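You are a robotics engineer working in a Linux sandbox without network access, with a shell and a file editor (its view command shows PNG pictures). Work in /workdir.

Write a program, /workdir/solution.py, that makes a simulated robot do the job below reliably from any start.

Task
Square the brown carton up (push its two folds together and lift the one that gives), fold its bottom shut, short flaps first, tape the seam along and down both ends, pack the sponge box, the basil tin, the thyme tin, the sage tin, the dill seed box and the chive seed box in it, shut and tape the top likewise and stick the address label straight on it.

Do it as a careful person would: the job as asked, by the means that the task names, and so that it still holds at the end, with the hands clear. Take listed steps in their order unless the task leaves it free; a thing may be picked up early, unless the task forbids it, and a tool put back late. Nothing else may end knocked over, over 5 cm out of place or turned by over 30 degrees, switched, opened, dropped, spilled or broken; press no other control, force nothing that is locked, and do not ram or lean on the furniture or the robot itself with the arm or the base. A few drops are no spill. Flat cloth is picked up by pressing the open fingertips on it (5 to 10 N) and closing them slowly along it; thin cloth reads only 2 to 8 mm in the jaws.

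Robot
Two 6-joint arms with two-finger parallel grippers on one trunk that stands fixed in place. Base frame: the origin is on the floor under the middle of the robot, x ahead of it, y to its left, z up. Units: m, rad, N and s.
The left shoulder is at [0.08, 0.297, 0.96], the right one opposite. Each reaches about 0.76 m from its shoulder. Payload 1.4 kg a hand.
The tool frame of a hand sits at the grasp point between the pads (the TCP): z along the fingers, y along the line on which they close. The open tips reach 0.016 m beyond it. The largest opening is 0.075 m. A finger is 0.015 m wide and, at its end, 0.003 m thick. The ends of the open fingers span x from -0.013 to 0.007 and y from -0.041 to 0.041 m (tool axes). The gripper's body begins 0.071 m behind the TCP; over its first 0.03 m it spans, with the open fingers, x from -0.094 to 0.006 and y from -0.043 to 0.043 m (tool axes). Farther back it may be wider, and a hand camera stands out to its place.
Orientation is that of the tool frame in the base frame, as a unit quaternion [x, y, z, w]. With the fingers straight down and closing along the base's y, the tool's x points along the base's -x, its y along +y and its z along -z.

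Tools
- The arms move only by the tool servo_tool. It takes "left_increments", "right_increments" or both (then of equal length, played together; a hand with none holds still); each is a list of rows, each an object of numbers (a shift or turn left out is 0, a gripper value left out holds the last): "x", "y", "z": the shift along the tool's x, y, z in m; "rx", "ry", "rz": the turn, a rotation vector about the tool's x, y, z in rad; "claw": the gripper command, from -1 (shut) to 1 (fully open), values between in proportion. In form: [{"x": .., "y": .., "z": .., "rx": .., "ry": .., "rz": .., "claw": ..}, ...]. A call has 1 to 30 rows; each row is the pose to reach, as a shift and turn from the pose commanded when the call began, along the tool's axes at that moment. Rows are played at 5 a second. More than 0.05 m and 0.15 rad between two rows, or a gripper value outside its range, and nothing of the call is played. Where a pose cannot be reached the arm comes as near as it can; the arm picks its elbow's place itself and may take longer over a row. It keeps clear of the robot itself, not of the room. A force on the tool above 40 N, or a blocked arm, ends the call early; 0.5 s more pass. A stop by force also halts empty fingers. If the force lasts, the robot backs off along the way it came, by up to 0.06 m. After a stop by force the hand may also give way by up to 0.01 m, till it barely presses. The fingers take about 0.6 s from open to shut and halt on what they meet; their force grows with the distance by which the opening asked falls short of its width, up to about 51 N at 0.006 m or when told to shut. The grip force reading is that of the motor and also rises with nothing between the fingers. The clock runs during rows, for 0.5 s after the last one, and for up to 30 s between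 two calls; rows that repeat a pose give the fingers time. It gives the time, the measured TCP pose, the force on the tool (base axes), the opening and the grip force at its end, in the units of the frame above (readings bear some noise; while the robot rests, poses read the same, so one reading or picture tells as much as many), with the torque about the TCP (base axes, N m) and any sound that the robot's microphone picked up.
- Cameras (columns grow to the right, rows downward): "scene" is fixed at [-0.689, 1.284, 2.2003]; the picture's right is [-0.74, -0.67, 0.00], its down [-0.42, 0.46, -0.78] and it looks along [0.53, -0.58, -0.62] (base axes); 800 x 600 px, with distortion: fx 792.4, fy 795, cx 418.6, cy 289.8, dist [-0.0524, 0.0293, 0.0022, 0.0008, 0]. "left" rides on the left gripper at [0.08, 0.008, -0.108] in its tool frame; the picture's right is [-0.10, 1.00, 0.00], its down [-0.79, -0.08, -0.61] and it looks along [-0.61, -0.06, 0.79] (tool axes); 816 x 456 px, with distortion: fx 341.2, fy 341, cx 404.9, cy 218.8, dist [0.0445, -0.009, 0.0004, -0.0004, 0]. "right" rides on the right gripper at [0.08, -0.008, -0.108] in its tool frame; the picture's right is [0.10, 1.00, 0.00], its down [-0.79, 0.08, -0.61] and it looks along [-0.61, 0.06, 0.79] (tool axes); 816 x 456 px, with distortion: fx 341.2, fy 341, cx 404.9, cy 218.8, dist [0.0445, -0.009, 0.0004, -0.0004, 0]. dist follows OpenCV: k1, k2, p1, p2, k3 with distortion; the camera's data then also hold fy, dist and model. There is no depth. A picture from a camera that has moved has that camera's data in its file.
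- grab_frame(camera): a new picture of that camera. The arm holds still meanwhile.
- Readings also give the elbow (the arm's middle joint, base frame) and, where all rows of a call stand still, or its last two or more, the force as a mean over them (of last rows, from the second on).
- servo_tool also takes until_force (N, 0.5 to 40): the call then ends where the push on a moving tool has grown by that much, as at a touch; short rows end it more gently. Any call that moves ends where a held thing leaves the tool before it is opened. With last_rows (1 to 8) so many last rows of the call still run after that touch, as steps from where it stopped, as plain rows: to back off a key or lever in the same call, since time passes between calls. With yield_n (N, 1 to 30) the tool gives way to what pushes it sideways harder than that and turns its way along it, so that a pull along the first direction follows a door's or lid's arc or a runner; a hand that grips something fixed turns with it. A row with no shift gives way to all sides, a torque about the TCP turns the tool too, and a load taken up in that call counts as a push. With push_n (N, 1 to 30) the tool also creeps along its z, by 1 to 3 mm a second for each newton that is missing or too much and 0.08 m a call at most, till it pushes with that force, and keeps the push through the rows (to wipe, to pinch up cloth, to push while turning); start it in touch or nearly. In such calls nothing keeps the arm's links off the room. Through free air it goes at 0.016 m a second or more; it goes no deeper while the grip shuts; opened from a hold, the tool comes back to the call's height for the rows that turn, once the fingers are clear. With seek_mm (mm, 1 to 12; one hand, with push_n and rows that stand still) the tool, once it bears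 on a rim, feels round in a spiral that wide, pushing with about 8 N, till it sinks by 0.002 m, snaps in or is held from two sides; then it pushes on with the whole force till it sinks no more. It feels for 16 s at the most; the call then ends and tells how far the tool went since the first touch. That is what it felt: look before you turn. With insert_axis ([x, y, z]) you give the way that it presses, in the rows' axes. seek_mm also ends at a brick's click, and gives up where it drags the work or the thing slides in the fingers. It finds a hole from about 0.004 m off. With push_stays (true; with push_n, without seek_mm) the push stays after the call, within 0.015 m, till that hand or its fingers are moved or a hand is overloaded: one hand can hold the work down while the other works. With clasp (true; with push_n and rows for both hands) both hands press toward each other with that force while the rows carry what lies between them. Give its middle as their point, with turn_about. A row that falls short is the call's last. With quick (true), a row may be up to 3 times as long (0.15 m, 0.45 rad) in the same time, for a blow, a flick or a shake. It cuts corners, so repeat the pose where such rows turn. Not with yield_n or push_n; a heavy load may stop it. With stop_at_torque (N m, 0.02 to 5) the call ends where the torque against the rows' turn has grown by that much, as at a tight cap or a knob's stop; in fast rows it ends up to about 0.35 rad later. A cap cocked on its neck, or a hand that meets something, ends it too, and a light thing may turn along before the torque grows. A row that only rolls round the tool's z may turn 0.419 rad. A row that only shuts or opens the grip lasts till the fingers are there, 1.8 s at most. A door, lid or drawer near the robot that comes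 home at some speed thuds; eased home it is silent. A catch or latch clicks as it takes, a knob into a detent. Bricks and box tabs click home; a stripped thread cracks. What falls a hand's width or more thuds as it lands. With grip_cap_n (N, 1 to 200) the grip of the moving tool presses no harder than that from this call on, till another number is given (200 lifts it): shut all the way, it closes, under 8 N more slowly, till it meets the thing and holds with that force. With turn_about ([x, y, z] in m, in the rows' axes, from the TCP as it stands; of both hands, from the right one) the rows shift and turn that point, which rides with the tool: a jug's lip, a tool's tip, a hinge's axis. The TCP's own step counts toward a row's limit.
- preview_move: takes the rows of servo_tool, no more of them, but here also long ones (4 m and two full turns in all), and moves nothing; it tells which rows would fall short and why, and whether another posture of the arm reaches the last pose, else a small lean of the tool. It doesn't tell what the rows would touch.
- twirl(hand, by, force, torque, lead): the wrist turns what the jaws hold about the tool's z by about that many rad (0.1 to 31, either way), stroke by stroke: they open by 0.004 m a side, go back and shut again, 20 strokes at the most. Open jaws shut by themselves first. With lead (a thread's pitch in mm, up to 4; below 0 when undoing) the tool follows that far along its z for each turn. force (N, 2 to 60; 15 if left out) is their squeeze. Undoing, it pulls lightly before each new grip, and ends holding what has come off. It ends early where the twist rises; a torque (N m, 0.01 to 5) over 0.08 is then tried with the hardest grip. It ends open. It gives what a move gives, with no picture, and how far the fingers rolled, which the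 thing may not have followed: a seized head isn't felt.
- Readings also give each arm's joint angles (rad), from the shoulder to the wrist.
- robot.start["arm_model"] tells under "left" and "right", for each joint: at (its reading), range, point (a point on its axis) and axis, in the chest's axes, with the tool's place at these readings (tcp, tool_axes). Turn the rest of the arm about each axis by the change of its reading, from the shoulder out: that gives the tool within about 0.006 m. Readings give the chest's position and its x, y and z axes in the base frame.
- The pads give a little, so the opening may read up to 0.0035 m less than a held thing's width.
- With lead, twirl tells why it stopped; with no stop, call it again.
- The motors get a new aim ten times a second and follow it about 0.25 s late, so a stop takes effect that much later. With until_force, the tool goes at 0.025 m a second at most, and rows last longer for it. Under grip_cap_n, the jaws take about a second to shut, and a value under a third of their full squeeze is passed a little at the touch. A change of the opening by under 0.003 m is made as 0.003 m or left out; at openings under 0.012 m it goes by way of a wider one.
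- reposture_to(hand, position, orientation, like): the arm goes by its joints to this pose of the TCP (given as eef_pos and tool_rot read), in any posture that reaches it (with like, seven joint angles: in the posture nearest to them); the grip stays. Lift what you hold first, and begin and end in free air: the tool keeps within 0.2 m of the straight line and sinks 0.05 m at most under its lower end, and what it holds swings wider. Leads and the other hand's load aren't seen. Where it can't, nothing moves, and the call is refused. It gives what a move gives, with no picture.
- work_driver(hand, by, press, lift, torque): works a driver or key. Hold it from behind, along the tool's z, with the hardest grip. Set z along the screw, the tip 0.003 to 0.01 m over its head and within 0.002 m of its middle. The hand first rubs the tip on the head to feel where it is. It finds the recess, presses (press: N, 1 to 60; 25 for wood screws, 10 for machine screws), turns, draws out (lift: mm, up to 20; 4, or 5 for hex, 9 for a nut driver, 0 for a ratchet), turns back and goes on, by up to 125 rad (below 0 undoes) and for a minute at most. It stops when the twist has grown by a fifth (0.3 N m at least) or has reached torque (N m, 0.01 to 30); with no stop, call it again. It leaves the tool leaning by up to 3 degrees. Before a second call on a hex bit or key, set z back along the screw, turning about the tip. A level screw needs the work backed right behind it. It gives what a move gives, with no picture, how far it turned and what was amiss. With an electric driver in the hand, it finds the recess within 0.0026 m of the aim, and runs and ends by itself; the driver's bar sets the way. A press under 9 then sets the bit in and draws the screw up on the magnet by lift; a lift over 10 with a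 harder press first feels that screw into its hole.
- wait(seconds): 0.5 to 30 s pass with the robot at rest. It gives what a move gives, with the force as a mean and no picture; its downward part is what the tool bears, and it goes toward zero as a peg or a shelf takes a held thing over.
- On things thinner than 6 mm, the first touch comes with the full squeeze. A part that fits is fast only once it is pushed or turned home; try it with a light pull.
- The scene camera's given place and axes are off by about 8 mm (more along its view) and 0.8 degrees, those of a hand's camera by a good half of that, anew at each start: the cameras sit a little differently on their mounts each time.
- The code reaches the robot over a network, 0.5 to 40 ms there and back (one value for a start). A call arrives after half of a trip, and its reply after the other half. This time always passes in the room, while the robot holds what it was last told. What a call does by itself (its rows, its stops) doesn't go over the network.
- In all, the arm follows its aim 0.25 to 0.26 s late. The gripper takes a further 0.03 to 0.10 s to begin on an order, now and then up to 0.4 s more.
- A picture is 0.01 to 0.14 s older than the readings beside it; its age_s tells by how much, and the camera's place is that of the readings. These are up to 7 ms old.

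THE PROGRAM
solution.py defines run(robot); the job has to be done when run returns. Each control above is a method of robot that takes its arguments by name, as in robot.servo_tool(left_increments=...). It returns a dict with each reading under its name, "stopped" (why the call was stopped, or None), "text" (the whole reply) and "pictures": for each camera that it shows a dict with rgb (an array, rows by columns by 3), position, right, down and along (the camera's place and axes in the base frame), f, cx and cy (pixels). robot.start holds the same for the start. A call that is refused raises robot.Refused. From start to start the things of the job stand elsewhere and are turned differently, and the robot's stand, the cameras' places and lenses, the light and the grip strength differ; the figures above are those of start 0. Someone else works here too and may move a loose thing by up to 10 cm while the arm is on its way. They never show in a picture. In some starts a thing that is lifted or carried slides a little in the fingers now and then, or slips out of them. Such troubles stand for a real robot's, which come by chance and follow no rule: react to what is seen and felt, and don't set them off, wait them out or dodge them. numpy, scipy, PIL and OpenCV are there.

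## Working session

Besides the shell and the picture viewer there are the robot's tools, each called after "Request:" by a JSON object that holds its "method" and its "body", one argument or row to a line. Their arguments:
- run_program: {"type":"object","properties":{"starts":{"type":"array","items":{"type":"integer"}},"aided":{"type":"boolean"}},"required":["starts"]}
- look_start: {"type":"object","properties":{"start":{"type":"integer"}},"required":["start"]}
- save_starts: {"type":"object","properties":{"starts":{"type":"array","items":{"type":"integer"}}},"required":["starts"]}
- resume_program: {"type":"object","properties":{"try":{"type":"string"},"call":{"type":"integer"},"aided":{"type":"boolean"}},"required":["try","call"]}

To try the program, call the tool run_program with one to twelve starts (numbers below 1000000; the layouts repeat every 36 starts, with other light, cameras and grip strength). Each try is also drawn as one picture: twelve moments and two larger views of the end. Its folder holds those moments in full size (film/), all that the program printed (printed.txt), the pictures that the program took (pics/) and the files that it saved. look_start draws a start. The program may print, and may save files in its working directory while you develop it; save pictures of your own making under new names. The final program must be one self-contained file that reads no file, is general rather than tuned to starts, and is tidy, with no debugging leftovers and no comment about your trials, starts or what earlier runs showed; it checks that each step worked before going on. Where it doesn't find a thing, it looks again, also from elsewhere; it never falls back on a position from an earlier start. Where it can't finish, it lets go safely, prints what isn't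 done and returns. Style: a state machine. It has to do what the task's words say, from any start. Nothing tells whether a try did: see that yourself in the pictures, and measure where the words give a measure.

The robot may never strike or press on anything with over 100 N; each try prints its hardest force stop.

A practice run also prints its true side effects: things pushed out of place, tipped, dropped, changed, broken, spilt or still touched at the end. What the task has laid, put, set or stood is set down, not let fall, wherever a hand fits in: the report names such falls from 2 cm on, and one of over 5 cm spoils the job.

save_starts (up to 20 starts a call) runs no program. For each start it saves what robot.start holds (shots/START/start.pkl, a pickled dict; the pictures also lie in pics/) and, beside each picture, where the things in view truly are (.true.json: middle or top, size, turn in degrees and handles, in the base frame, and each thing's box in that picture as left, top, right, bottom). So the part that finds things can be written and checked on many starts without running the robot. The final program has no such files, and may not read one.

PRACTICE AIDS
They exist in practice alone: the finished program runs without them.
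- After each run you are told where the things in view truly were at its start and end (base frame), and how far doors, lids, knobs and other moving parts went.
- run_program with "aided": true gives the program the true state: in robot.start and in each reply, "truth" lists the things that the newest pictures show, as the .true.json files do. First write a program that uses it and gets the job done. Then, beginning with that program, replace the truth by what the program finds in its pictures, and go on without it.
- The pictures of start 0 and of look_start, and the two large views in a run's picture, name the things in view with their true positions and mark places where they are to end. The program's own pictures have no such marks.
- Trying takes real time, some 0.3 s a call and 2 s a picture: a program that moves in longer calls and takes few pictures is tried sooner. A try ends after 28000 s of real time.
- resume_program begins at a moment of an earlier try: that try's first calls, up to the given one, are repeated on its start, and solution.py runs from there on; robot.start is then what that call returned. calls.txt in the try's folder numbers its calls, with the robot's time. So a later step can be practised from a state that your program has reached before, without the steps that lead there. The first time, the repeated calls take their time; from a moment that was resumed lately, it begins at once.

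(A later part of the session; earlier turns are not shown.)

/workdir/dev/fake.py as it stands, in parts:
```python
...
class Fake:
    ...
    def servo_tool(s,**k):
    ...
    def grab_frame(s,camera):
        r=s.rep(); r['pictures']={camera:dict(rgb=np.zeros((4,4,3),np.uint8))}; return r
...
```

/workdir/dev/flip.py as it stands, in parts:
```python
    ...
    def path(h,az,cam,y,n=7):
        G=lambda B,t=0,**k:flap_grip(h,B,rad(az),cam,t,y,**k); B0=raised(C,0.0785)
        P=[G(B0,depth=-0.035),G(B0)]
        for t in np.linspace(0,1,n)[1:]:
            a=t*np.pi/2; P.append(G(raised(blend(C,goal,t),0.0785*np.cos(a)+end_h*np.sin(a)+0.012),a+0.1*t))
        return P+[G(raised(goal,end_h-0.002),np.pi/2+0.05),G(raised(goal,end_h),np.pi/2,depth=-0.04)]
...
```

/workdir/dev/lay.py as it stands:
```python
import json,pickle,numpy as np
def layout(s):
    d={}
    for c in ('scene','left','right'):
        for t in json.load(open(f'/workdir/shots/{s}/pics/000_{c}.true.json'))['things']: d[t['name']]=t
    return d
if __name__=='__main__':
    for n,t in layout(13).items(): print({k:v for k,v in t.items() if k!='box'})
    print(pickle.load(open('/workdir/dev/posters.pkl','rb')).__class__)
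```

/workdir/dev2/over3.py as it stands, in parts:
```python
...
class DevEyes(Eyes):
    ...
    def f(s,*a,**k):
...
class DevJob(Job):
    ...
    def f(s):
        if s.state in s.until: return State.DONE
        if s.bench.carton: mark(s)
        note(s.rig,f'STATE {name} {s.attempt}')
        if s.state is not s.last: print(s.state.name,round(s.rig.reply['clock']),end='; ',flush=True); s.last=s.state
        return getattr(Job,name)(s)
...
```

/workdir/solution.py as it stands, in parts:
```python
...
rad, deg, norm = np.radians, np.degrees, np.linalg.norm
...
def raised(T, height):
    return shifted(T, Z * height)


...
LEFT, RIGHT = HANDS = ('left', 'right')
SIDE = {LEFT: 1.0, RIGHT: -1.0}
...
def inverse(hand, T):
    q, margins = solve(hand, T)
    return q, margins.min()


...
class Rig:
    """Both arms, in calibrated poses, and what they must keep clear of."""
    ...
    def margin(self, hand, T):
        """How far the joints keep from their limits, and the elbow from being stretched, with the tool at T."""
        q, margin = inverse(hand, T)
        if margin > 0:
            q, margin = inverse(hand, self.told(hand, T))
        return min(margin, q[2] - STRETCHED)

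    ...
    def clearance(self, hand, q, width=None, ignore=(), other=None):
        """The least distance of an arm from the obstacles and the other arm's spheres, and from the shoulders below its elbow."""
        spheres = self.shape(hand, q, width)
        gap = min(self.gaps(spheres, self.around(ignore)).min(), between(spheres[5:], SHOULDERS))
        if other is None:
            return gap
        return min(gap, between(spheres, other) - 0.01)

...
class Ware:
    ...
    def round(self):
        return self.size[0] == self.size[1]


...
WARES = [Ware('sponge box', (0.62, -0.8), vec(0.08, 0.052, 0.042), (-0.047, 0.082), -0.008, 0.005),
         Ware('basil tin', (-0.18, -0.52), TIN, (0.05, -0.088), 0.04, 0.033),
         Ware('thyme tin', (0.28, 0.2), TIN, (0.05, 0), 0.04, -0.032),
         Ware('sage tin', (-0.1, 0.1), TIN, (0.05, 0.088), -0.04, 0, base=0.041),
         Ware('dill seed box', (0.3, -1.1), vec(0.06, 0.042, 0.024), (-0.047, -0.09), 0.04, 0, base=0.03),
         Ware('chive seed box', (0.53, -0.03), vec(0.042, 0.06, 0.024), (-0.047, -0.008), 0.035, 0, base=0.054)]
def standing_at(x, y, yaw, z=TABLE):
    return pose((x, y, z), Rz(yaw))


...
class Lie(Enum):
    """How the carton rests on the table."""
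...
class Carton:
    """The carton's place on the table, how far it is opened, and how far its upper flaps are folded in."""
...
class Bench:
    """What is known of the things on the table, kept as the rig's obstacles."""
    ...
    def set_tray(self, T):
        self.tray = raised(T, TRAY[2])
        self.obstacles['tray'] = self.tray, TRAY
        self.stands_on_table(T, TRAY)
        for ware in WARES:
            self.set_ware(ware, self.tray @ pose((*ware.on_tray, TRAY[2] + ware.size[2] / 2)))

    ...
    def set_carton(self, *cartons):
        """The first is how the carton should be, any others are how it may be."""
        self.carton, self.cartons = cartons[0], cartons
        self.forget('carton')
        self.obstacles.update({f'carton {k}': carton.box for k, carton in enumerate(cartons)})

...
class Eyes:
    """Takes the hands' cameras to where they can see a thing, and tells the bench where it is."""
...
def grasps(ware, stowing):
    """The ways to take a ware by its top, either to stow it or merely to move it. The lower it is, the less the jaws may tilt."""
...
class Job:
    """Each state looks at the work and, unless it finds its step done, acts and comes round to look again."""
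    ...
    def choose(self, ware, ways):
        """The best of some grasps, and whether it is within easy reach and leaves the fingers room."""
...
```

Request:
{"method": "run_program", "body": {
  "starts": [20,21,22,23,24],
  "aided": false
}}

```text
start 20: the program ran to its end; ended at 1518 s after 598 calls; force stops 0; side effects: none; picture: runs/117_start20/film.png
truly, at the start (base frame, m): sponge box middle [0.616, 0.514, 0.77], turned -81.0 degrees; brown carton inside top [0.504, 0.166, 0.818], turned -106.0 degrees; basil tin middle [0.458, 0.399, 0.765], turned -92.0 degrees; thyme tin middle [0.545, 0.408, 0.765], turned -84.0 degrees; sage tin middle [0.633, 0.418, 0.765], turned -76.0 degrees; dill seed box middle [0.445, 0.495, 0.761], turned -86.0 degrees; chive seed box middle [0.526, 0.504, 0.761], turned -84.0 degrees; address label middle [0.531, -0.331, 0.824], turned -92.0 degrees; brown carton back bottom flap middle [0.42, 0.035, 0.751], turned to 0.0 degrees (shut 90.0, open 0.0); brown carton right bottom flap middle [0.414, 0.0, 0.744], turned to -0.0 degrees (shut 90.0, open 0.0); brown carton back wall middle [0.505, 0.01, 0.751], turned to 178.0 degrees (shut 90.0, open 0.0); brown carton front bottom flap middle [0.462, 0.179, 0.742], turned to 0.0 degrees (shut 90.0, open 0.0); brown carton left bottom flap middle [0.475, 0.211, 0.748], turned to 0.0 degrees (shut 90.0, open 0.0); brown carton back top flap middle [0.591, -0.015, 0.751], turned to 0.0 degrees (shut 90.0, open 0.0); brown carton left wall middle [0.557, 0.187, 0.748], turned to 2.0 degrees (shut 90.0, open 0.0); green tape gun middle [0.541, -0.195, 0.778], turned -2.0 degrees
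truly, at the end (base frame, m): brown carton middle [0.508, 0.164, 0.792], turned -96.0 degrees; sponge box middle [0.611, 0.515, 0.77], turned -82.0 degrees; brown carton inside top [0.432, 0.171, 0.748], turned -96.0 degrees; basil tin middle [0.458, 0.399, 0.765], turned -92.0 degrees; thyme tin middle [0.545, 0.408, 0.765], turned -84.0 degrees; sage tin middle [0.633, 0.418, 0.765], turned -76.0 degrees; dill seed box middle [0.445, 0.495, 0.761], turned -86.0 degrees; chive seed box middle [0.527, 0.504, 0.761], turned -84.0 degrees; address label middle [0.531, -0.331, 0.824], turned -92.0 degrees; brown carton left top flap middle [0.442, 0.279, 0.877], turned to 0.4 degrees (shut 90.0, open 0.0); label feeder middle [0.557, -0.332, 0.786], turned -92.0 degrees; brown carton left wall middle [0.442, 0.28, 0.792], turned to 87.4 degrees (shut 90.0, open 0.0); brown carton back top flap middle [0.356, 0.172, 0.881], turned to 1.1 degrees (shut 90.0, open 0.0); tape board middle [0.539, -0.263, 0.744], turned -92.0 degrees; green tape gun middle [0.535, -0.196, 0.778], turned -2.0 degrees; goods board middle [0.54, 0.458, 0.744], turned -84.0 degrees
truly, parts that move: brown carton back bottom flap turns from 90 (shut) to 0 (open) degrees: 0 at the start, -9.8 to 90.4 on the way, 90.3 at the end; brown carton right bottom flap turns from 90 (shut) to 0 (open) degrees: -0 at the start, -0 to 155.9 on the way, 90.9 at the end; brown carton back wall turns from 90 (shut) to 0 (open) degrees: 178 at the start, 45 to 178 on the way, 92.6 at the end; brown carton front bottom flap turns from 90 (shut) to 0 (open) degrees: 0 at the start, -7.9 to 90.4 on the way, 90.2 at the end; brown carton left bottom flap turns from 90 (shut) to 0 (open) degrees: 0 at the start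, 0 to 155.1 on the way, 90.3 at the end; brown carton back top flap turns from 90 (shut) to 0 (open) degrees: 0 at the start, -0.5 to 1.1 on the way, 1.1 at the end; brown carton left wall turns from 90 (shut) to 0 (open) degrees: 2 at the start, 2 to 116.7 on the way, 87.4 at the end; brown carton front top flap turns from 90 (shut) to 0 (open) degrees: 0 at the start, -1.3 to 0.9 on the way, -1.3 at the end
Trying to pack the goods: the hand missed the sponge box.
Trying to pack the goods: the hand missed the sponge box.
Trying to pack the goods: the hand missed the sponge box.
Trying to pack the goods: the hand missed the sponge box.
Trying to pack the goods: the hand missed the sponge box.
Trying to pack the goods: the hand missed the sponge box.
Trying to pack the goods: the hand missed the sponge box.
Trying to pack the goods: the hand missed the sponge box.
Not done: pack the goods, and all that follows it. Not packed: sponge box, basil tin, thyme tin, sage tin, dill seed box, chive seed box.

start 21: the program ran to its end; ended at 1995 s after 791 calls; force stops 0; side effects: dill seed box was let fall 2 cm into its place; picture: runs/117_start21/film.png
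truly, at the start (base frame, m): brown carton middle [0.532, 0.138, 0.742], turned -101.0 degrees; sponge box middle [0.588, 0.338, 0.77], turned -174.0 degrees; brown carton inside top [0.488, 0.146, 0.818], turned -101.0 degrees; basil tin middle [0.482, 0.503, 0.765], turned 175.0 degrees; thyme tin middle [0.487, 0.415, 0.765], turned -177.0 degrees; sage tin middle [0.492, 0.327, 0.765], turned -169.0 degrees; dill seed box middle [0.579, 0.51, 0.761], turned -180.0 degrees; chive seed box middle [0.583, 0.428, 0.761], turned -177.0 degrees; address label middle [0.507, -0.383, 0.824], turned -84.0 degrees; brown carton back bottom flap middle [0.415, 0.008, 0.751], turned to 0.0 degrees (shut 90.0, open 0.0); brown carton right bottom flap middle [0.412, -0.027, 0.744], turned to -0.0 degrees (shut 90.0, open 0.0); brown carton back wall middle [0.502, -0.009, 0.751], turned to 178.0 degrees (shut 90.0, open 0.0); brown carton front bottom flap middle [0.445, 0.155, 0.742], turned to 0.0 degrees (shut 90.0, open 0.0); brown carton left bottom flap middle [0.455, 0.189, 0.748], turned to 0.0 degrees (shut 90.0, open 0.0); brown carton back top flap middle [0.59, -0.027, 0.751], turned to 0.0 degrees (shut 90.0, open 0.0); brown carton left wall middle [0.539, 0.172, 0.748], turned to 2.0 degrees (shut 90.0, open 0.0)
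truly, at the end (base frame, m): brown carton middle [0.548, 0.03, 0.792], turned -78.0 degrees; address label middle [0.438, 0.003, 0.846], turned 11.0 degrees; label feeder middle [0.533, -0.38, 0.786], turned -84.0 degrees; green tape gun middle [0.493, -0.248, 0.778], turned 6.0 degrees; tape board middle [0.505, -0.315, 0.744], turned -84.0 degrees; brown carton right wall middle [0.496, -0.098, 0.792], turned to 87.4 degrees (shut 90.0, open 0.0); brown carton right top flap middle [0.487, -0.061, 0.839], turned to 90.9 degrees (shut 90.0, open 0.0); goods board middle [0.537, 0.418, 0.744], turned -177.0 degrees; brown carton back top flap middle [0.436, 0.001, 0.843], turned to 90.0 degrees (shut 90.0, open 0.0); brown carton back wall middle [0.399, -0.007, 0.793], turned to 92.6 degrees (shut 90.0, open 0.0); brown carton front top flap middle [0.51, 0.023, 0.843], turned to 90.2 degrees (shut 90.0, open 0.0); brown carton left wall middle [0.45, 0.121, 0.792], turned to 87.4 degrees (shut 90.0, open 0.0); brown carton left top flap middle [0.46, 0.084, 0.838], turned to 92.0 degrees (shut 90.0, open 0.0)
truly, parts that move: brown carton back bottom flap turns from 90 (shut) to 0 (open) degrees: 0 at the start, -11.1 to 90.3 on the way, 89.9 at the end; brown carton right bottom flap turns from 90 (shut) to 0 (open) degrees: -0 at the start, -0 to 150.8 on the way, 89.7 at the end; brown carton back wall turns from 90 (shut) to 0 (open) degrees: 178 at the start, 45 to 178 on the way, 92.6 at the end; brown carton front bottom flap turns from 90 (shut) to 0 (open) degrees: 0 at the start, -8.6 to 90.4 on the way, 89.9 at the end; brown carton left bottom flap turns from 90 (shut) to 0 (open) degrees: 0 at the start, 0 to 151.9 on the way, 89.7 at the end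; brown carton back top flap turns from 90 (shut) to 0 (open) degrees: 0 at the start, -9.5 to 90.4 on the way, 90 at the end; brown carton left wall turns from 90 (shut) to 0 (open) degrees: 2 at the start, 2 to 116.3 on the way, 87.4 at the end; brown carton left top flap turns from 90 (shut) to 0 (open) degrees: 0 at the start, 0 to 153.7 on the way, 92 at the end

start 22: the program ran to its end; ended at 2037 s after 797 calls; force stops 0; side effects: none; picture: runs/117_start22/film.png
truly, at the start (base frame, m): brown carton middle [0.502, 0.004, 0.742], turned -90.0 degrees; sponge box middle [0.517, 0.257, 0.77], turned -156.0 degrees; brown carton inside top [0.457, 0.004, 0.818], turned -90.0 degrees; basil tin middle [0.364, 0.379, 0.765], turned -166.0 degrees; thyme tin middle [0.397, 0.297, 0.765], turned -158.0 degrees; sage tin middle [0.429, 0.216, 0.765], turned -150.0 degrees; dill seed box middle [0.453, 0.417, 0.761], turned -161.0 degrees; chive seed box middle [0.484, 0.341, 0.761], turned -158.0 degrees; address label middle [0.459, -0.52, 0.824], turned -90.0 degrees; brown carton front bottom flap middle [0.413, 0.004, 0.742], turned to 0.0 degrees (shut 90.0, open 0.0); brown carton back bottom flap middle [0.414, -0.146, 0.751], turned to 0.0 degrees (shut 90.0, open 0.0); brown carton left bottom flap middle [0.417, 0.039, 0.748], turned to 0.0 degrees (shut 90.0, open 0.0); goods board middle [0.443, 0.316, 0.744], turned -158.0 degrees; brown carton left wall middle [0.502, 0.039, 0.748], turned to 2.0 degrees (shut 90.0, open 0.0); brown carton back wall middle [0.502, -0.146, 0.751], turned to 178.0 degrees (shut 90.0, open 0.0); brown carton left top flap middle [0.587, 0.039, 0.748], turned to 0.0 degrees (shut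 90.0, open 0.0)
truly, at the end (base frame, m): brown carton middle [0.532, -0.061, 0.792], turned -79.0 degrees; address label middle [0.422, -0.086, 0.845], turned 11.0 degrees; green tape gun middle [0.457, -0.386, 0.778], turned -1.0 degrees; brown carton right top flap middle [0.469, -0.151, 0.839], turned to 89.9 degrees (shut 90.0, open 0.0); brown carton right wall middle [0.477, -0.188, 0.792], turned to 87.4 degrees (shut 90.0, open 0.0); brown carton back top flap middle [0.42, -0.088, 0.843], turned to 90.0 degrees (shut 90.0, open 0.0); tape board middle [0.464, -0.453, 0.744], turned -90.0 degrees; brown carton back wall middle [0.382, -0.095, 0.792], turned to 92.6 degrees (shut 90.0, open 0.0); label feeder middle [0.485, -0.521, 0.786], turned -90.0 degrees; goods board middle [0.443, 0.316, 0.744], turned -158.0 degrees; brown carton front top flap middle [0.494, -0.068, 0.843], turned to 90.2 degrees (shut 90.0, open 0.0); brown carton left top flap middle [0.445, -0.005, 0.839], turned to 90.2 degrees (shut 90.0, open 0.0); brown carton left bottom flap middle [0.445, -0.005, 0.745], turned to 89.7 degrees (shut 90.0, open 0.0); brown carton left wall middle [0.436, 0.032, 0.792], turned to 87.4 degrees (shut 90.0, open 0.0)
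truly, parts that move: brown carton front bottom flap turns from 90 (shut) to 0 (open) degrees: 0 at the start, -7.9 to 90.4 on the way, 90 at the end; brown carton back bottom flap turns from 90 (shut) to 0 (open) degrees: 0 at the start, -9.2 to 90.4 on the way, 90 at the end; brown carton left bottom flap turns from 90 (shut) to 0 (open) degrees: 0 at the start, 0 to 152.7 on the way, 89.7 at the end; brown carton left wall turns from 90 (shut) to 0 (open) degrees: 2 at the start, 2 to 116.8 on the way, 87.4 at the end; brown carton back wall turns from 90 (shut) to 0 (open) degrees: 178 at the start, 45 to 178 on the way, 92.6 at the end; brown carton left top flap turns from 90 (shut) to 0 (open) degrees: 0 at the start, 0 to 150.5 on the way, 90.2 at the end; brown carton back top flap turns from 90 (shut) to 0 (open) degrees: 0 at the start, -8.8 to 90.3 on the way, 90 at the end; brown carton front top flap turns from 90 (shut) to 0 (open) degrees: 0 at the start, -10.3 to 90.3 on the way, 90.2 at the end
Trying to open the flat carton: the carton seems to have been moved.

start 23: the program ran to its end; ended at 1947 s after 771 calls; force stops 0; side effects: none; picture: runs/117_start23/film.png
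truly, at the start (base frame, m): brown carton middle [0.505, 0.037, 0.742], turned -89.0 degrees; sponge box middle [0.33, 0.235, 0.77], turned 97.0 degrees; brown carton inside top [0.461, 0.036, 0.818], turned -89.0 degrees; basil tin middle [0.491, 0.346, 0.765], turned 87.0 degrees; thyme tin middle [0.403, 0.338, 0.765], turned 95.0 degrees; sage tin middle [0.316, 0.331, 0.765], turned 103.0 degrees; dill seed box middle [0.501, 0.249, 0.761], turned 92.0 degrees; chive seed box middle [0.419, 0.242, 0.761], turned 94.0 degrees; address label middle [0.461, -0.498, 0.824], turned -91.0 degrees; goods board middle [0.407, 0.289, 0.744], turned 95.0 degrees; brown carton back bottom flap middle [0.42, -0.115, 0.751], turned to 0.0 degrees (shut 90.0, open 0.0); brown carton front bottom flap middle [0.417, 0.035, 0.742], turned to 0.0 degrees (shut 90.0, open 0.0); brown carton right bottom flap middle [0.424, -0.15, 0.744], turned to -0.0 degrees (shut 90.0, open 0.0); brown carton left bottom flap middle [0.42, 0.07, 0.748], turned to 0.0 degrees (shut 90.0, open 0.0); brown carton back wall middle [0.509, -0.113, 0.751], turned to 178.0 degrees (shut 90.0, open 0.0); brown carton left wall middle [0.505, 0.072, 0.748], turned to 2.0 degrees (shut 90.0, open 0.0)
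truly, at the end (base frame, m): brown carton middle [0.535, -0.057, 0.792], turned -80.0 degrees; address label middle [0.426, -0.085, 0.846], turned 9.0 degrees; green tape gun middle [0.459, -0.364, 0.778], turned -1.0 degrees; brown carton right top flap middle [0.471, -0.146, 0.838], turned to 91.4 degrees (shut 90.0, open 0.0); brown carton right wall middle [0.479, -0.183, 0.792], turned to 87.4 degrees (shut 90.0, open 0.0); tape board middle [0.467, -0.43, 0.744], turned -91.0 degrees; brown carton back top flap middle [0.423, -0.083, 0.843], turned to 90.0 degrees (shut 90.0, open 0.0); label feeder middle [0.487, -0.498, 0.786], turned -91.0 degrees; brown carton back wall middle [0.385, -0.089, 0.793], turned to 92.6 degrees (shut 90.0, open 0.0); goods board middle [0.407, 0.289, 0.744], turned 95.0 degrees; brown carton front top flap middle [0.498, -0.063, 0.843], turned to 90.3 degrees (shut 90.0, open 0.0); brown carton left top flap middle [0.449, 0.0, 0.837], turned to 92.8 degrees (shut 90.0, open 0.0); brown carton left bottom flap middle [0.449, 0.0, 0.745], turned to 89.7 degrees (shut 90.0, open 0.0); brown carton left wall middle [0.441, 0.037, 0.792], turned to 87.4 degrees (shut 90.0, open 0.0)
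truly, parts that move: brown carton back bottom flap turns from 90 (shut) to 0 (open) degrees: 0 at the start, -9.7 to 90.4 on the way, 90 at the end; brown carton front bottom flap turns from 90 (shut) to 0 (open) degrees: 0 at the start, -7.8 to 90.4 on the way, 89.9 at the end; brown carton right bottom flap turns from 90 (shut) to 0 (open) degrees: -0 at the start, -0 to 154.5 on the way, 89.7 at the end; brown carton left bottom flap turns from 90 (shut) to 0 (open) degrees: 0 at the start, 0 to 156 on the way, 89.7 at the end; brown carton back wall turns from 90 (shut) to 0 (open) degrees: 178 at the start, 45 to 178 on the way, 92.6 at the end; brown carton left wall turns from 90 (shut) to 0 (open) degrees: 2 at the start, 2 to 116.3 on the way, 87.4 at the end; brown carton left top flap turns from 90 (shut) to 0 (open) degrees: 0 at the start, 0 to 155.1 on the way, 92.8 at the end; brown carton front top flap turns from 90 (shut) to 0 (open) degrees: 0 at the start, -10.8 to 90.4 on the way, 90.3 at the end

start 24: the program ran to its end; ended at 1920 s after 762 calls; force stops 0; side effects: none; picture: runs/117_start24/film.png
truly, at the start (base frame, m): brown carton middle [0.474, 0.141, 0.742], turned -128.0 degrees; sponge box middle [0.52, 0.51, 0.77], turned -85.0 degrees; brown carton inside top [0.439, 0.169, 0.818], turned -128.0 degrees; basil tin middle [0.354, 0.407, 0.765], turned -96.0 degrees; thyme tin middle [0.442, 0.41, 0.765], turned -88.0 degrees; sage tin middle [0.53, 0.413, 0.765], turned -80.0 degrees; dill seed box middle [0.348, 0.504, 0.761], turned -91.0 degrees; chive seed box middle [0.43, 0.507, 0.761], turned -88.0 degrees; address label middle [0.46, -0.364, 0.824], turned -98.0 degrees; brown carton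 right bottom flap middle [0.292, 0.049, 0.744], turned to -0.0 degrees (shut 90.0, open 0.0); brown carton back bottom flap middle [0.311, 0.079, 0.751], turned to 0.0 degrees (shut 90.0, open 0.0); brown carton right wall middle [0.359, -0.004, 0.744], turned to 2.0 degrees (shut 90.0, open 0.0); brown carton back wall middle [0.381, 0.024, 0.751], turned to 178.0 degrees (shut 90.0, open 0.0); brown carton right top flap middle [0.426, -0.057, 0.744], turned to -0.0 degrees (shut 90.0, open 0.0); brown carton back top flap middle [0.45, -0.032, 0.751], turned to 0.0 degrees (shut 90.0, open 0.0); goods board middle [0.44, 0.46, 0.744], turned -88.0 degrees
truly, at the end (base frame, m): brown carton middle [0.506, 0.138, 0.792], turned -78.0 degrees; address label middle [0.396, 0.109, 0.845], turned 11.0 degrees; label feeder middle [0.487, -0.368, 0.786], turned -98.0 degrees; tape board middle [0.475, -0.298, 0.744], turned -98.0 degrees; goods board middle [0.44, 0.46, 0.744], turned -88.0 degrees; green tape gun middle [0.482, -0.231, 0.778], turned -9.0 degrees; brown carton left wall middle [0.409, 0.229, 0.792], turned to 87.4 degrees (shut 90.0, open 0.0); brown carton left top flap middle [0.419, 0.192, 0.838], turned to 92.4 degrees (shut 90.0, open 0.0); brown carton left bottom flap middle [0.419, 0.192, 0.745], turned to 89.7 degrees (shut 90.0, open 0.0); brown carton back top flap middle [0.395, 0.109, 0.843], turned to 89.9 degrees (shut 90.0, open 0.0); brown carton front top flap middle [0.469, 0.131, 0.843], turned to 90.2 degrees (shut 90.0, open 0.0); brown carton right wall middle [0.454, 0.01, 0.792], turned to 87.4 degrees (shut 90.0, open 0.0); brown carton back wall middle [0.357, 0.101, 0.793], turned to 92.6 degrees (shut 90.0, open 0.0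)
truly, parts that move: brown carton right bottom flap turns from 90 (shut) to 0 (open) degrees: -0 at the start, -0 to 152.2 on the way, 89.7 at the end; brown carton back bottom flap turns from 90 (shut) to 0 (open) degrees: 0 at the start, -9.7 to 90.3 on the way, 89.9 at the end; brown carton right wall turns from 90 (shut) to 0 (open) degrees: 2 at the start, 2 to 135.1 on the way, 87.4 at the end; brown carton back wall turns from 90 (shut) to 0 (open) degrees: 178 at the start, 45 to 178 on the way, 92.6 at the end; brown carton right top flap turns from 90 (shut) to 0 (open) degrees: -0 at the start, -0 to 149.4 on the way, 89.9 at the end; brown carton back top flap turns from 90 (shut) to 0 (open) degrees: 0 at the start, -8.9 to 90.3 on the way, 89.9 at the end; brown carton left bottom flap turns from 90 (shut) to 0 (open) degrees: 0 at the start, 0 to 151.6 on the way, 89.7 at the end; brown carton front bottom flap turns from 90 (shut) to 0 (open) degrees: 0 at the start, -7.8 to 90.4 on the way, 90 at the end
```

View /workdir/runs/117_start20/film.png

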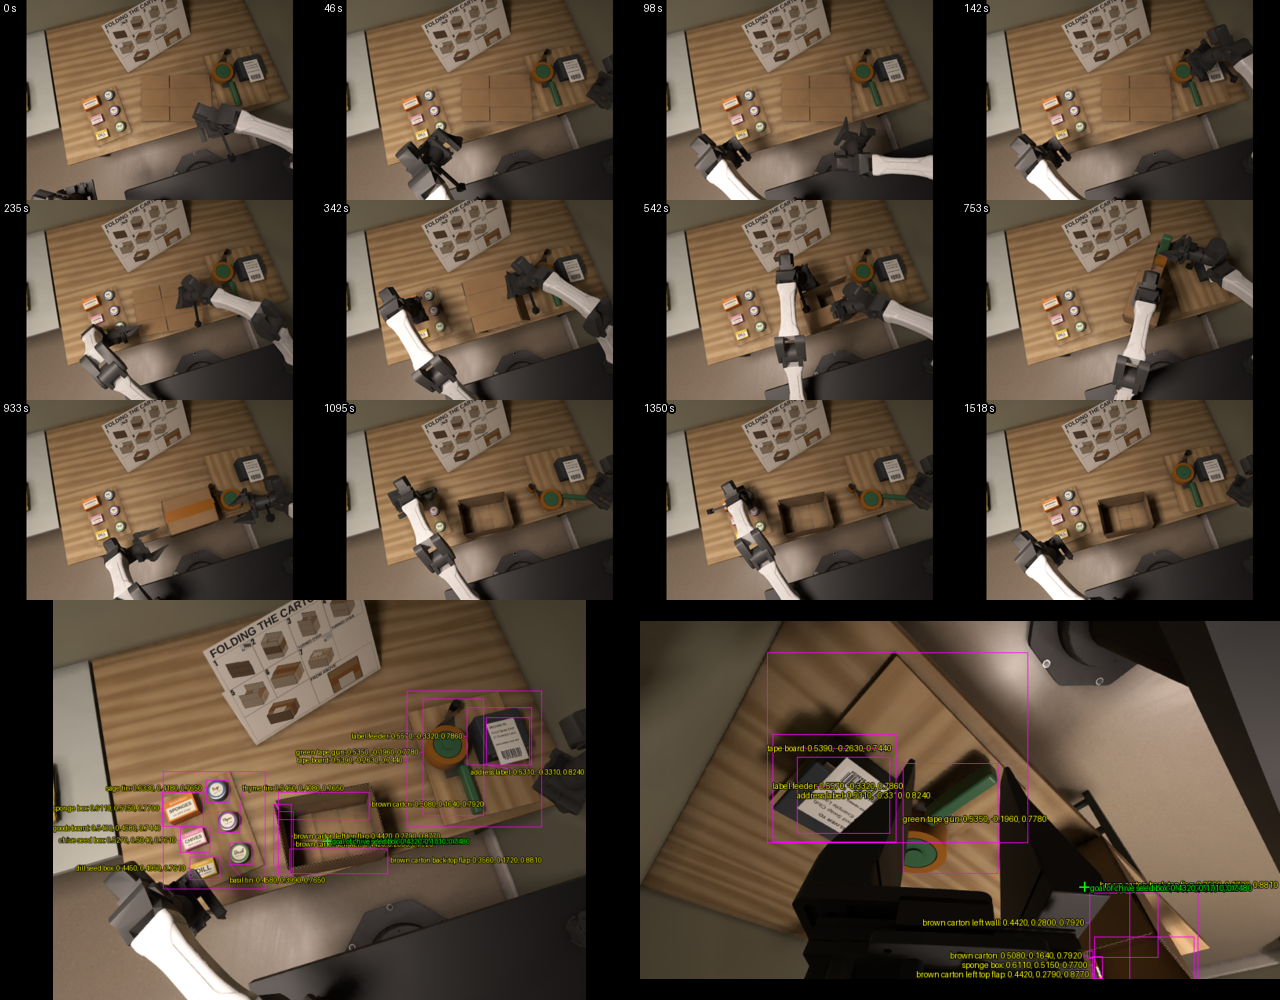

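```bash
cd /workdir && ls runs/117_start20 runs/117_start20/pics | head -30; ls runs/117_start20/pics | wc -l; tail -60 runs/117_start20/calls.txt | cut -c1-220; cat dev/world.py | head -60
```

```text
runs/117_start20:
calls.txt
film
film.png
pics
printed.txt
solution.py

runs/117_start20/pics:
000_left.json
000_left.png
000_right.json
000_right.png
000_scene.json
000_scene.png
006_left.json
006_left.png
010_left.json
010_left.png
013_left.json
013_left.png
015_left.json
015_left.png
019_left.json
019_left.png
022_left.json
022_left.png
024_left.json
024_left.png
026_left.json
340
539 1365.0 s servo_tool
540 1368.0 s servo_tool
541 1373.7 s servo_tool
542 1373.7 s grab_frame
543 1373.7 s grab_frame
544 1381.2 s servo_tool
545 1384.0 s servo_tool
546 1384.0 s grab_frame
547 1386.1 s servo_tool
548 1386.1 s grab_frame
549 1397.8 s servo_tool
550 1399.5 s servo_tool
551 1399.5 s grab_frame
552 1402.0 s servo_tool
553 1402.1 s grab_frame
554 1404.9 s servo_tool
555 1407.5 s servo_tool
556 1409.2 s servo_tool
557 1410.5 s servo_tool
558 1411.9 s servo_tool
559 1413.3 s servo_tool
560 1420.0 s servo_tool
561 1422.3 s servo_tool
562 1428.0 s servo_tool
563 1428.0 s grab_frame
564 1428.0 s grab_frame
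565 1435.5 s servo_tool
566 1438.4 s servo_tool
567 1438.4 s grab_frame
568 1440.5 s servo_tool
569 1440.5 s grab_frame
570 1451.7 s servo_tool
571 1453.6 s servo_tool
572 1453.6 s grab_frame
573 1456.3 s servo_tool
574 1456.3 s grab_frame
575 1459.4 s servo_tool
576 1461.9 s servo_tool
577 1463.7 s servo_tool
578 1465.0 s servo_tool
579 1466.4 s servo_tool
580 1467.8 s servo_tool
581 1474.5 s servo_tool
582 1477.1 s servo_tool
583 1483.0 s servo_tool
584 1483.0 s grab_frame
585 1483.1 s grab_frame
586 1491.1 s servo_tool
587 1491.1 s grab_frame
588 1493.2 s servo_tool
589 1493.3 s grab_frame
590 1495.8 s servo_tool
591 1497.6 s servo_tool
592 1502.0 s servo_tool
593 1504.7 s servo_tool
594 1507.3 s servo_tool
595 1508.6 s servo_tool
596 1508.6 s grab_frame
597 1514.0 s servo_tool
598 1517.9 s servo_tool
import sys; sys.path[:0]=['/tmp','/workdir/dev']
from S import *
from lay import layout
class R0: start={h+k:v for h in HANDS for k,v in (('_eef_pos',[0.3,0.3*SIDE[h],1]),('_tool_rot',[0,1,0,0]),('_gripper_width',0.075))}
POST=pickle.load(open('/workdir/dev/posters.pkl','rb'))
def world(s):
    d=layout(s); g=Rig(R0); o=g.obstacles
    c=d.get('brown carton',dict(centre={5:[0.5,0.19],17:[0.42,0.06]}.get(s),yaw=-90)); C=pose((*c['centre'][:2],TABLE),Rz(rad(c['yaw']+90)))
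    L=d.get('address label',dict(centre=[0.45,-0.5],yaw=-90)); home=pose((*L['centre'][:2],0.778),Rz(rad(L['yaw']+90)))@pose((0.005,0.137,0))
    o['feeder']=(home@pose((0.008,-0.137,0.01)),V(0.075,0.06,0.039)); o['tape board']=(home@pose((0,-0.068,-0.0335)),V(0.165,0.135,0.0045))
    wy=apply(home,[(-0.165,-0.203,0),(0.165,-0.203,0)])[:,1].min()-0.065; o['wall']=(pose((0.5,wy-0.2,1.2)),V(1,0.2,1))
    b=d.get('goods board',dict(centre=[0.47,C[1,3]+0.27],yaw=90)); G=pose((*b['centre'][:2],0.7445),Rz(rad(b['yaw'])))
    o['goods board']=(G,V(0.095,0.135,0.0045)); o['goods']=(raised(G,0.025),V(0.088,0.115,0.022))
    p=POST[s]; o['poster']=(pose((p[0],p[1],TABLE),Rz(p[2])@Ry(rad(30)))@pose((0.1,0,0.15)),V(0.1,0.215,0.155))
    return g,C,home
```

```bash
cd /workdir && cat dev2/py dev2/mk3.sh; sed -n 1,80p dev2/over3.py; python3 - <<'E'
import cv2,glob,numpy as np
fs=sorted(glob.glob('runs/117_start20/pics/*_left.png'))
print([f[-12:-9] for f in fs[-50:]])
E
```

```text
#!/bin/bash
rm -f /tmp/m.png; export OMP_NUM_THREADS=1 OPENBLAS_NUM_THREADS=1; PYTHONPATH=/workdir/dev2:$PYTHONPATH exec python "$@"
#!/bin/bash
cd /workdir; cat src/[a-z]_*.py dev2/over3.py "$@" > solution.py
# ---- development overlay
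import pickle,glob,time,os,sys,traceback
np.set_printoptions(precision=4, suppress=True, linewidth=200)
V=vec; SH=-1
class DevRig(Rig):
    keep=False
    def __init__(s,robot):
        s.truth={}; s.fresh={}; s.n=0; s.marks=[]; s.verbose=False; Rig.__init__(s,robot); s.note(robot.start); s.fake=type(robot).__name__=='Fake'
    def force(s,h): return np.array(s.reply[h+'_contact_force'])
    def note(s,r):
        for t in r.get('truth') or []:
            s.truth[t['name']]=t
    def play(s,rows,*a,**k):
        where=[f for f in traceback.extract_stack() if f.name not in ('play','move','follow','work','travel','reach','grip','roll','go','come_over')][-1]
        m={h:min(s.margin(h,r[h]) for r in rows[::3]+rows[-1:]) for h in rows[0]}
        for h in m:
            if m[h]<-0.03 and s.fake: print('  limit',h,round(m[h],2),where.name,where.lineno)
        if s.fake:
            for h in rows[0]:
                g=min((s.gap(h,r[h]) for r in rows[::2]+rows[-1:]),key=lambda x:x[1])
                if g[1]<2: print('  gap',h,g,where.name,where.lineno)
        try: Rig.play(s,rows,*a,**k)
        finally:
            s.note(s.reply); log(s,where)
        if 'left the tool' in (s.reply['stopped'] or ''): print('[slip',round(s.reply['clock']),where.name,end='] ')
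        if s.reply.get('sound'): print('[sound',round(s.reply['clock']),s.reply['sound'],where.name,end='] ')
    def grip(s,h,opening,**k):
        Rig.grip(s,h,opening,**k); f=sys._getframe(1)
        if s.fake and opening==0 and f.f_code.co_name in ('take_gun','pick'):
            s.robot.w[h]=f.f_locals['ware'].size[1] if 'ware' in f.f_locals else 0.022; s.reply=s.robot.rep()
    def pic(s,c,tag=''):
        r=s.robot.grab_frame(camera=c); s.note(r); p=r['pictures'][c]
        if c in HANDS:
            C=s.at(c)@camera_mount(c,s.errors[c]); p=dict(p,position=C[:3,3],right=C[:3,0],down=C[:3,1],along=C[:3,2])
        p['hands']={h:(s.at(h),s.width(h)) for h in HANDS}; p['truth']=r.get('truth'); p['cam']=c; p['tag']=str(tag); s.n+=1; s.fresh={t['name']:t for t in r.get('truth') or []}
        s.keep and pickle.dump(p,open('shot%02d.pkl'%s.n,'wb')); return p
    def picture(s,h):
        if s.fake: return dict(rgb=np.zeros((4,4,3),np.uint8),f=341,fy=341,cx=400,cy=220,dist=[0]*5)
        r=s.robot.grab_frame(camera=h); s.note(r); s.fresh={t['name']:t for t in r.get('truth') or []}; return r['pictures'][h]
    def gap(s,h,T,ignore=('carton','table','tray','gun','board')):
        sp=s.shape(h,inverse(h,T)[0]); d={n:s.gaps(sp,[b]).min() for n,b in s.obstacles.items() if not n.startswith(ignore) and not n.endswith(('tin','box'))}
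        n=min(d,key=d.get); return n,round(d[n]*1e3)
def brief(truth):
    d={x['name']:x for x in truth or []}
    o=' '.join(n.replace('brown carton ','').replace(' flap','').replace(' bottom','B').replace(' top','T').replace(' wall','W').replace('front','f').replace('back','b').replace('left','l').replace('right','r')+'%.0f'%x['now'] for n,x in sorted(d.items()) if 'now' in x)
    for n in ('brown carton','green tape gun','address label'):
        c=d.get(n)
        if c: o+=f" |{n.split()[-1]} {c['centre']} {c['yaw']:.0f} {c['tilt']}"
    return o
def rolling(g):
    j=getattr(g,'job',None)
    if not j or j.hold is None or not j.bench.carton or j.bench.carton.lie is Lie.TUBE: return ''
    B=j.bench.carton.crease; G=inv(B)@g.at(RIGHT)@inv(j.hold); p=apply(G,ROLLER)-(0,0,0.003)
    return f" R{(p*1e3).round().astype(int).tolist()}L{deg(np.arctan2(-G[1,0],-G[2,0])):.0f}f{(B[:3,:3].T@g.force(RIGHT)).round().astype(int).tolist()}".replace('F','f') if norm(p)<0.2 else ''
def log(g,where):
    with open('log.txt','a') as f:
        r=g.reply; f.write(f"{r['clock']:.1f} {where.name}:{where.lineno} {brief(r.get('truth'))} "+' '.join(f"{h[0]}{(apply(g.at(h),FINGERTIP)*1e3).round().astype(int).tolist()}F{np.round(g.force(h)).astype(int).tolist()}w{g.width(h)*1e3:.0f}" for h in HANDS)+rolling(g)+(' STOP '+r['stopped'] if r['stopped'] else '')+''.join(re.findall(r'out of reach.*',r['text']))+'\n')
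def lookat(h,eye,target,roll):
    f=unit(V(*target)-V(*eye)); return pose(eye,axes(f,np.cross(Z+1e-3*X,f))@Rz(roll))@inv(camera_mount(h))
def peek(g,h,eye,target,tag=''):
    other=g.standing(OTHER[h]); best=[]
    for a in np.arange(0,6.28,0.2):
        T=lookat(h,eye,target,a)@camera_mount(h)@pose(R=Rx(-0.3))@inv(camera_mount(h)); q,m=inverse(h,T)
        best.append((min(m-0.08,0)*3+min(g.clearance(h,q,other=other),0.04)*10-0.02*norm(q-inverse(h,g.aim[h])[0]),a,T))
    sc,a,T=max(best,key=lambda x:x[0]); g.travel(h,T); return g.pic(h,tag)
def frozen(v): return dict(png=cv2.imencode('.png',v.rgb)[1],hand=v.hand,q=v.q,opening=v.opening,other_arm=v.other_arm,lens=v.lens,dist=v.dist,pose=v.pose)
def plain(c): return c and (c.place,c.lie.name,c.opening,c.flaps)
def note(g,text):
    with open('log.txt','a') as f: f.write(f"{g.reply['clock']:.1f} # {text}\n")
def true_carton(g):
    t=g.truth; c=t.get('brown carton')
    if not c or 'brown carton' not in g.fresh: return None
    now=lambda n,d=np.nan: rad(t['brown carton '+n]['now']) if 'brown carton '+n in g.fresh else d
    z,tilt=c['centre'][2],c['tilt']; opening=now('left wall',now('right wall',np.pi-now('back wall',np.pi/2))); yaw=wrap(rad(c['yaw']+90),np.pi); P=standing_at(*c['centre'][:2],yaw)
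    if tilt<20: return Carton(P,Lie.TUBE,opening)
    if tilt>160: return Carton(P@pose((0,SH*0.0762*np.cos(opening),0)),Lie.ON_SIDE,opening)
    if z>0.83: return Carton(P@pose((0.0762,SH*0.0762*np.cos(opening),0)),Lie.BOTTOM_UP,opening,V(*[now(n+' bottom flap') for n in ('back','left','front','right')]))
    return Carton(P@pose((-0.0762,SH*0.0762*np.cos(opening),0)),Lie.UPRIGHT,opening,V(*[now(n+' top flap') for n in ('front','left','back','right')]))
def off(A,B): D=inv(A)@B; return np.r_[D[:2,3]*1e3,deg(yaw_of(D))].round().astype(int).tolist()
def tell_carton(c): return f"{c.lie.name} {c.place[:2,3].round(3)} yaw {deg(yaw_of(c.place)):.0f} open {deg(c.opening):.0f} {deg(c.flaps).round()}"
['404', '408', '419', '424', '428', '441', '446', '458', '463', '477', '481', '483', '486', '488', '498', '502', '504', '506', '508', '518', '522', '524', '526', '528', '538', '542', '544', '546', '548', '557', '562', '564', '566', '568', '577', '581', '583', '586', '588', '599', '603', '605', '608', '610', '621', '625', '627', '630', '632', '642']
```

```bash
cd /workdir && cat > /tmp/g1.py <<'E'
import sys; sys.path.insert(0,'/workdir')
from solution import *
class R0: start={h+k:v for h in HANDS for k,v in (('_eef_pos',[0.3,0.3*SIDE[h],1]),('_tool_rot',[0,1,0,0]),('_gripper_width',0.075))}
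rig=Rig(R0); bench=Bench(rig); job=Job(rig,bench,Eyes(rig,bench))
bench.set_tray(standing_at(0.54,0.458,rad(-84)))
bench.set_carton(Carton(standing_at(0.432,0.171,rad(-6)),Lie.UPRIGHT,rad(88)))
for w in WARES:
    print(w.name,bench.wares[w.name][:3,3].round(3))
    for st in (True,False):
        g,easy=job.choose(w,grasps(w,st)); T=bench.wares[w.name]@g.tool
        q=inverse(LEFT,T)[0]
        print('  ',st,easy,'lean',deg(g.lean).round(),'w',g.width,'z',T[:3,2].round(2),'y',T[:3,1].round(2),'q',q.round(2),'m',round(rig.margin(LEFT,T),3),round(rig.margin(LEFT,raised(T,.06)),3), round(rig.clearance(LEFT,q,g.opening,('table','tray',w.name)),4))
E
python3 /tmp/g1.py
```

```text
sponge box [0.617 0.513 0.77 ]
   True True lean 7.0 w 0.052 z [ 0.32  0.15 -0.94] y [0.94 0.1  0.33] q [-0.27  1.12  0.98  0.68  1.63 -1.73] m 0.256 0.149 0.0041
   False True lean -40.0 w 0.052 z [ 0.19  0.67 -0.72] y [-0.94 -0.1  -0.33] q [-0.24  1.11  1.05  0.54  2.22  1.41] m 0.326 0.24 0.0073
basil tin [0.458 0.399 0.765]
   True True lean 17.0 w 0.05 z [ 0.03 -0.3  -0.95] y [-0.99 -0.1   0.  ] q [-0.47  0.88  1.46  0.91  1.29  1.19] m 0.611 0.436 0.0159
   False True lean 0.0 w 0.05 z [ 0.  0. -1.] y [-0.1   0.99  0.  ] q [-0.23  0.88  1.36  0.9   1.57 -0.13] m 0.624 0.441 0.0244
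thyme tin [0.545 0.408 0.765]
   True True lean -15.0 w 0.05 z [ 0.26  0.03 -0.97] y [-0.1   0.99  0.  ] q [-0.22  0.96  1.2   0.72  1.54 -0.11] m 0.467 0.353 0.0258
   False True lean 0.0 w 0.05 z [ 0.  0. -1.] y [0.99 0.1  0.  ] q [-0.13  1.06  1.01  1.07  1.57 -1.6 ] m 0.284 0.151 0.0181
sage tin [0.633 0.417 0.765]
   True True lean -20.0 w 0.05 z [ 0.41 -0.04 -0.91] y [0.61 0.75 0.24] q [-0.18  1.16  0.88  0.7   1.46 -0.88] m 0.146 0.007 0.0081
   False True lean -40.0 w 0.05 z [ 0.4   0.5  -0.77] y [-0.78  0.63  0.  ] q [-0.1   1.06  1.12  0.43  2.04  0.66] m 0.396 0.31 0.0103
dill seed box [0.446 0.495 0.761]
   True True lean 5.0 w 0.042 z [ 0.01 -0.09 -1.  ] y [-0.99 -0.1   0.  ] q [-0.59  0.93  1.32  0.93  1.49  1.08] m 0.593 0.417 0.0114
   False True lean 0.0 w 0.06 z [ 0.  0. -1.] y [-0.1   0.99  0.  ] q [-0.44  0.98  1.21  0.95  1.57 -0.33] m 0.481 0.381 0.0216
chive seed box [0.527 0.504 0.761]
   True True lean 5.0 w 0.06 z [-0.01  0.09 -1.  ] y [0.99 0.1  0.  ] q [-0.3   1.08  1.03  1.01  1.66 -1.76] m 0.297 0.192 0.011
   False True lean -24.0 w 0.042 z [ 0.4   0.04 -0.91] y [-0.1   0.99  0.  ] q [-0.43  0.89  1.4   0.45  1.44 -0.3 ] m 0.674 0.589 0.0258
```

```bash
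cd /workdir && python3 - <<'E'
import cv2,glob,numpy as np
ims=[cv2.imread(f'runs/117_start20/pics/{k}_left.png') for k in ('463','477','481','483','486','488')]
ims=[cv2.resize(i,None,fx=0.75,fy=0.75) for i in ims]
cv2.imwrite('/tmp/m.png',np.vstack([np.hstack(ims[i:i+2]) for i in (0,2,4)]))
E
sed -n 415,460p runs/117_start20/calls.txt | tr '\n' ';'
```

```text
415 1049.4 s servo_tool;416 1050.8 s servo_tool;417 1052.2 s servo_tool;418 1053.5 s servo_tool;419 1054.9 s servo_tool;420 1061.2 s servo_tool;421 1063.1 s servo_tool;422 1069.8 s servo_tool;423 1070.9 s servo_tool;424 1072.9 s servo_tool;425 1072.9 s grab_frame;426 1072.9 s grab_frame;427 1081.2 s servo_tool;428 1084.0 s servo_tool;429 1084.0 s grab_frame;430 1086.1 s servo_tool;431 1086.1 s grab_frame;432 1095.0 s servo_tool;433 1095.0 s grab_frame;434 1097.8 s servo_tool;435 1097.8 s grab_frame;436 1101.2 s servo_tool;437 1103.7 s servo_tool;438 1105.5 s servo_tool;439 1106.8 s servo_tool;440 1108.2 s servo_tool;441 1109.6 s servo_tool;442 1116.4 s servo_tool;443 1117.2 s servo_tool;444 1123.1 s servo_tool;445 1123.2 s grab_frame;446 1123.2 s grab_frame;447 1131.1 s servo_tool;448 1134.0 s servo_tool;449 1134.0 s grab_frame;450 1136.1 s servo_tool;451 1136.1 s grab_frame;452 1145.7 s servo_tool;453 1145.7 s grab_frame;454 1148.9 s servo_tool;455 1148.9 s grab_frame;456 1152.5 s servo_tool;457 1155.0 s servo_tool;458 1156.7 s servo_tool;459 1158.1 s servo_tool;460 1159.5 s servo_tool;
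```

View /tmp/m.png

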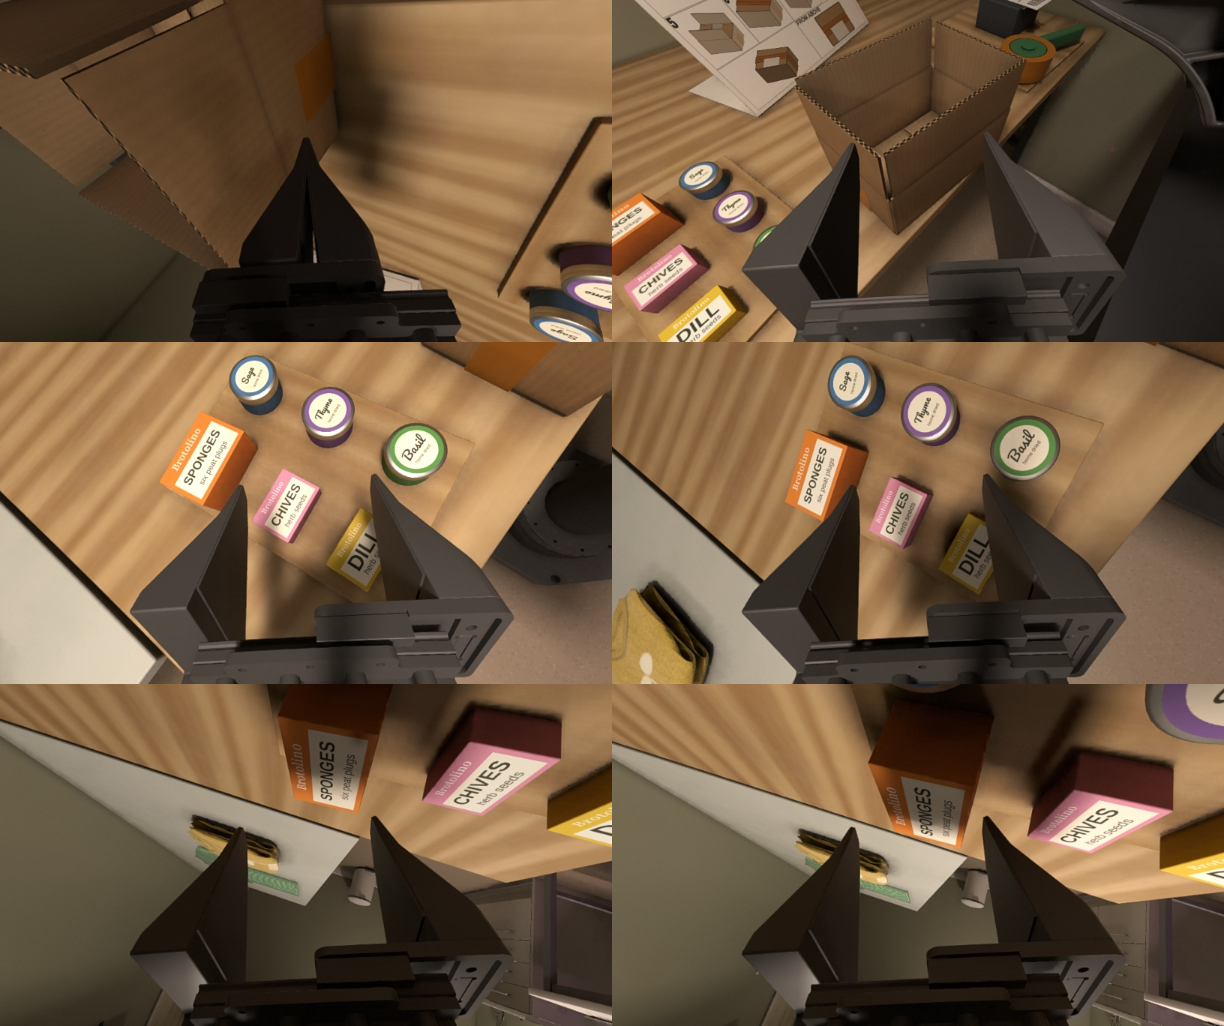

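```bash
cd /workdir && sed -n 385,414p runs/117_start20/calls.txt | tr '\n' ';'; cp solution.py old/final_117.py; cat > solution.py <<'E'
import numpy as np, cv2
def run(robot):
    r=robot.start
    def show(r): print({k:r[k] for k in ('left_eef_pos','left_gripper_width','left_grasp_force','left_contact_force','left_joint angles','stopped')})
    show(r)
    def pics():
        for c in ('left','scene'):
            g=robot.grab_frame(camera=c)
        print([(t['name'],t['centre'],t['yaw'],t['tilt']) for t in g.get('truth') or [] if 'sponge' in t['name']])
    pics()
    from scipy.spatial.transform import Rotation
    R=Rotation.from_quat(r['left_tool_rot']).as_matrix(); up=R.T@np.array([0,0,1.])
    for h in (0.005,0.01,0.02):
        r=robot.servo_tool(left_increments=[dict(zip('xyz',(up*h*k).tolist())) for k in (.5,1,1,1)]); show(r); pics()
E
```

```text
385 972.1 s servo_tool;386 976.2 s servo_tool;387 978.1 s servo_tool;388 982.6 s servo_tool;389 984.5 s servo_tool;390 984.5 s grab_frame;391 984.5 s grab_frame;392 992.4 s servo_tool;393 999.0 s servo_tool;394 1000.0 s servo_tool;395 1000.0 s grab_frame;396 1000.0 s grab_frame;397 1002.8 s servo_tool;398 1008.0 s servo_tool;399 1010.9 s servo_tool;400 1012.5 s servo_tool;401 1013.8 s servo_tool;402 1015.2 s servo_tool;403 1019.2 s servo_tool;404 1021.1 s servo_tool;405 1025.5 s servo_tool;406 1027.4 s servo_tool;407 1027.5 s grab_frame;408 1027.5 s grab_frame;409 1036.4 s servo_tool;410 1041.5 s servo_tool;411 1041.5 s grab_frame;412 1041.5 s grab_frame;413 1044.5 s servo_tool;414 1047.9 s servo_tool;
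```

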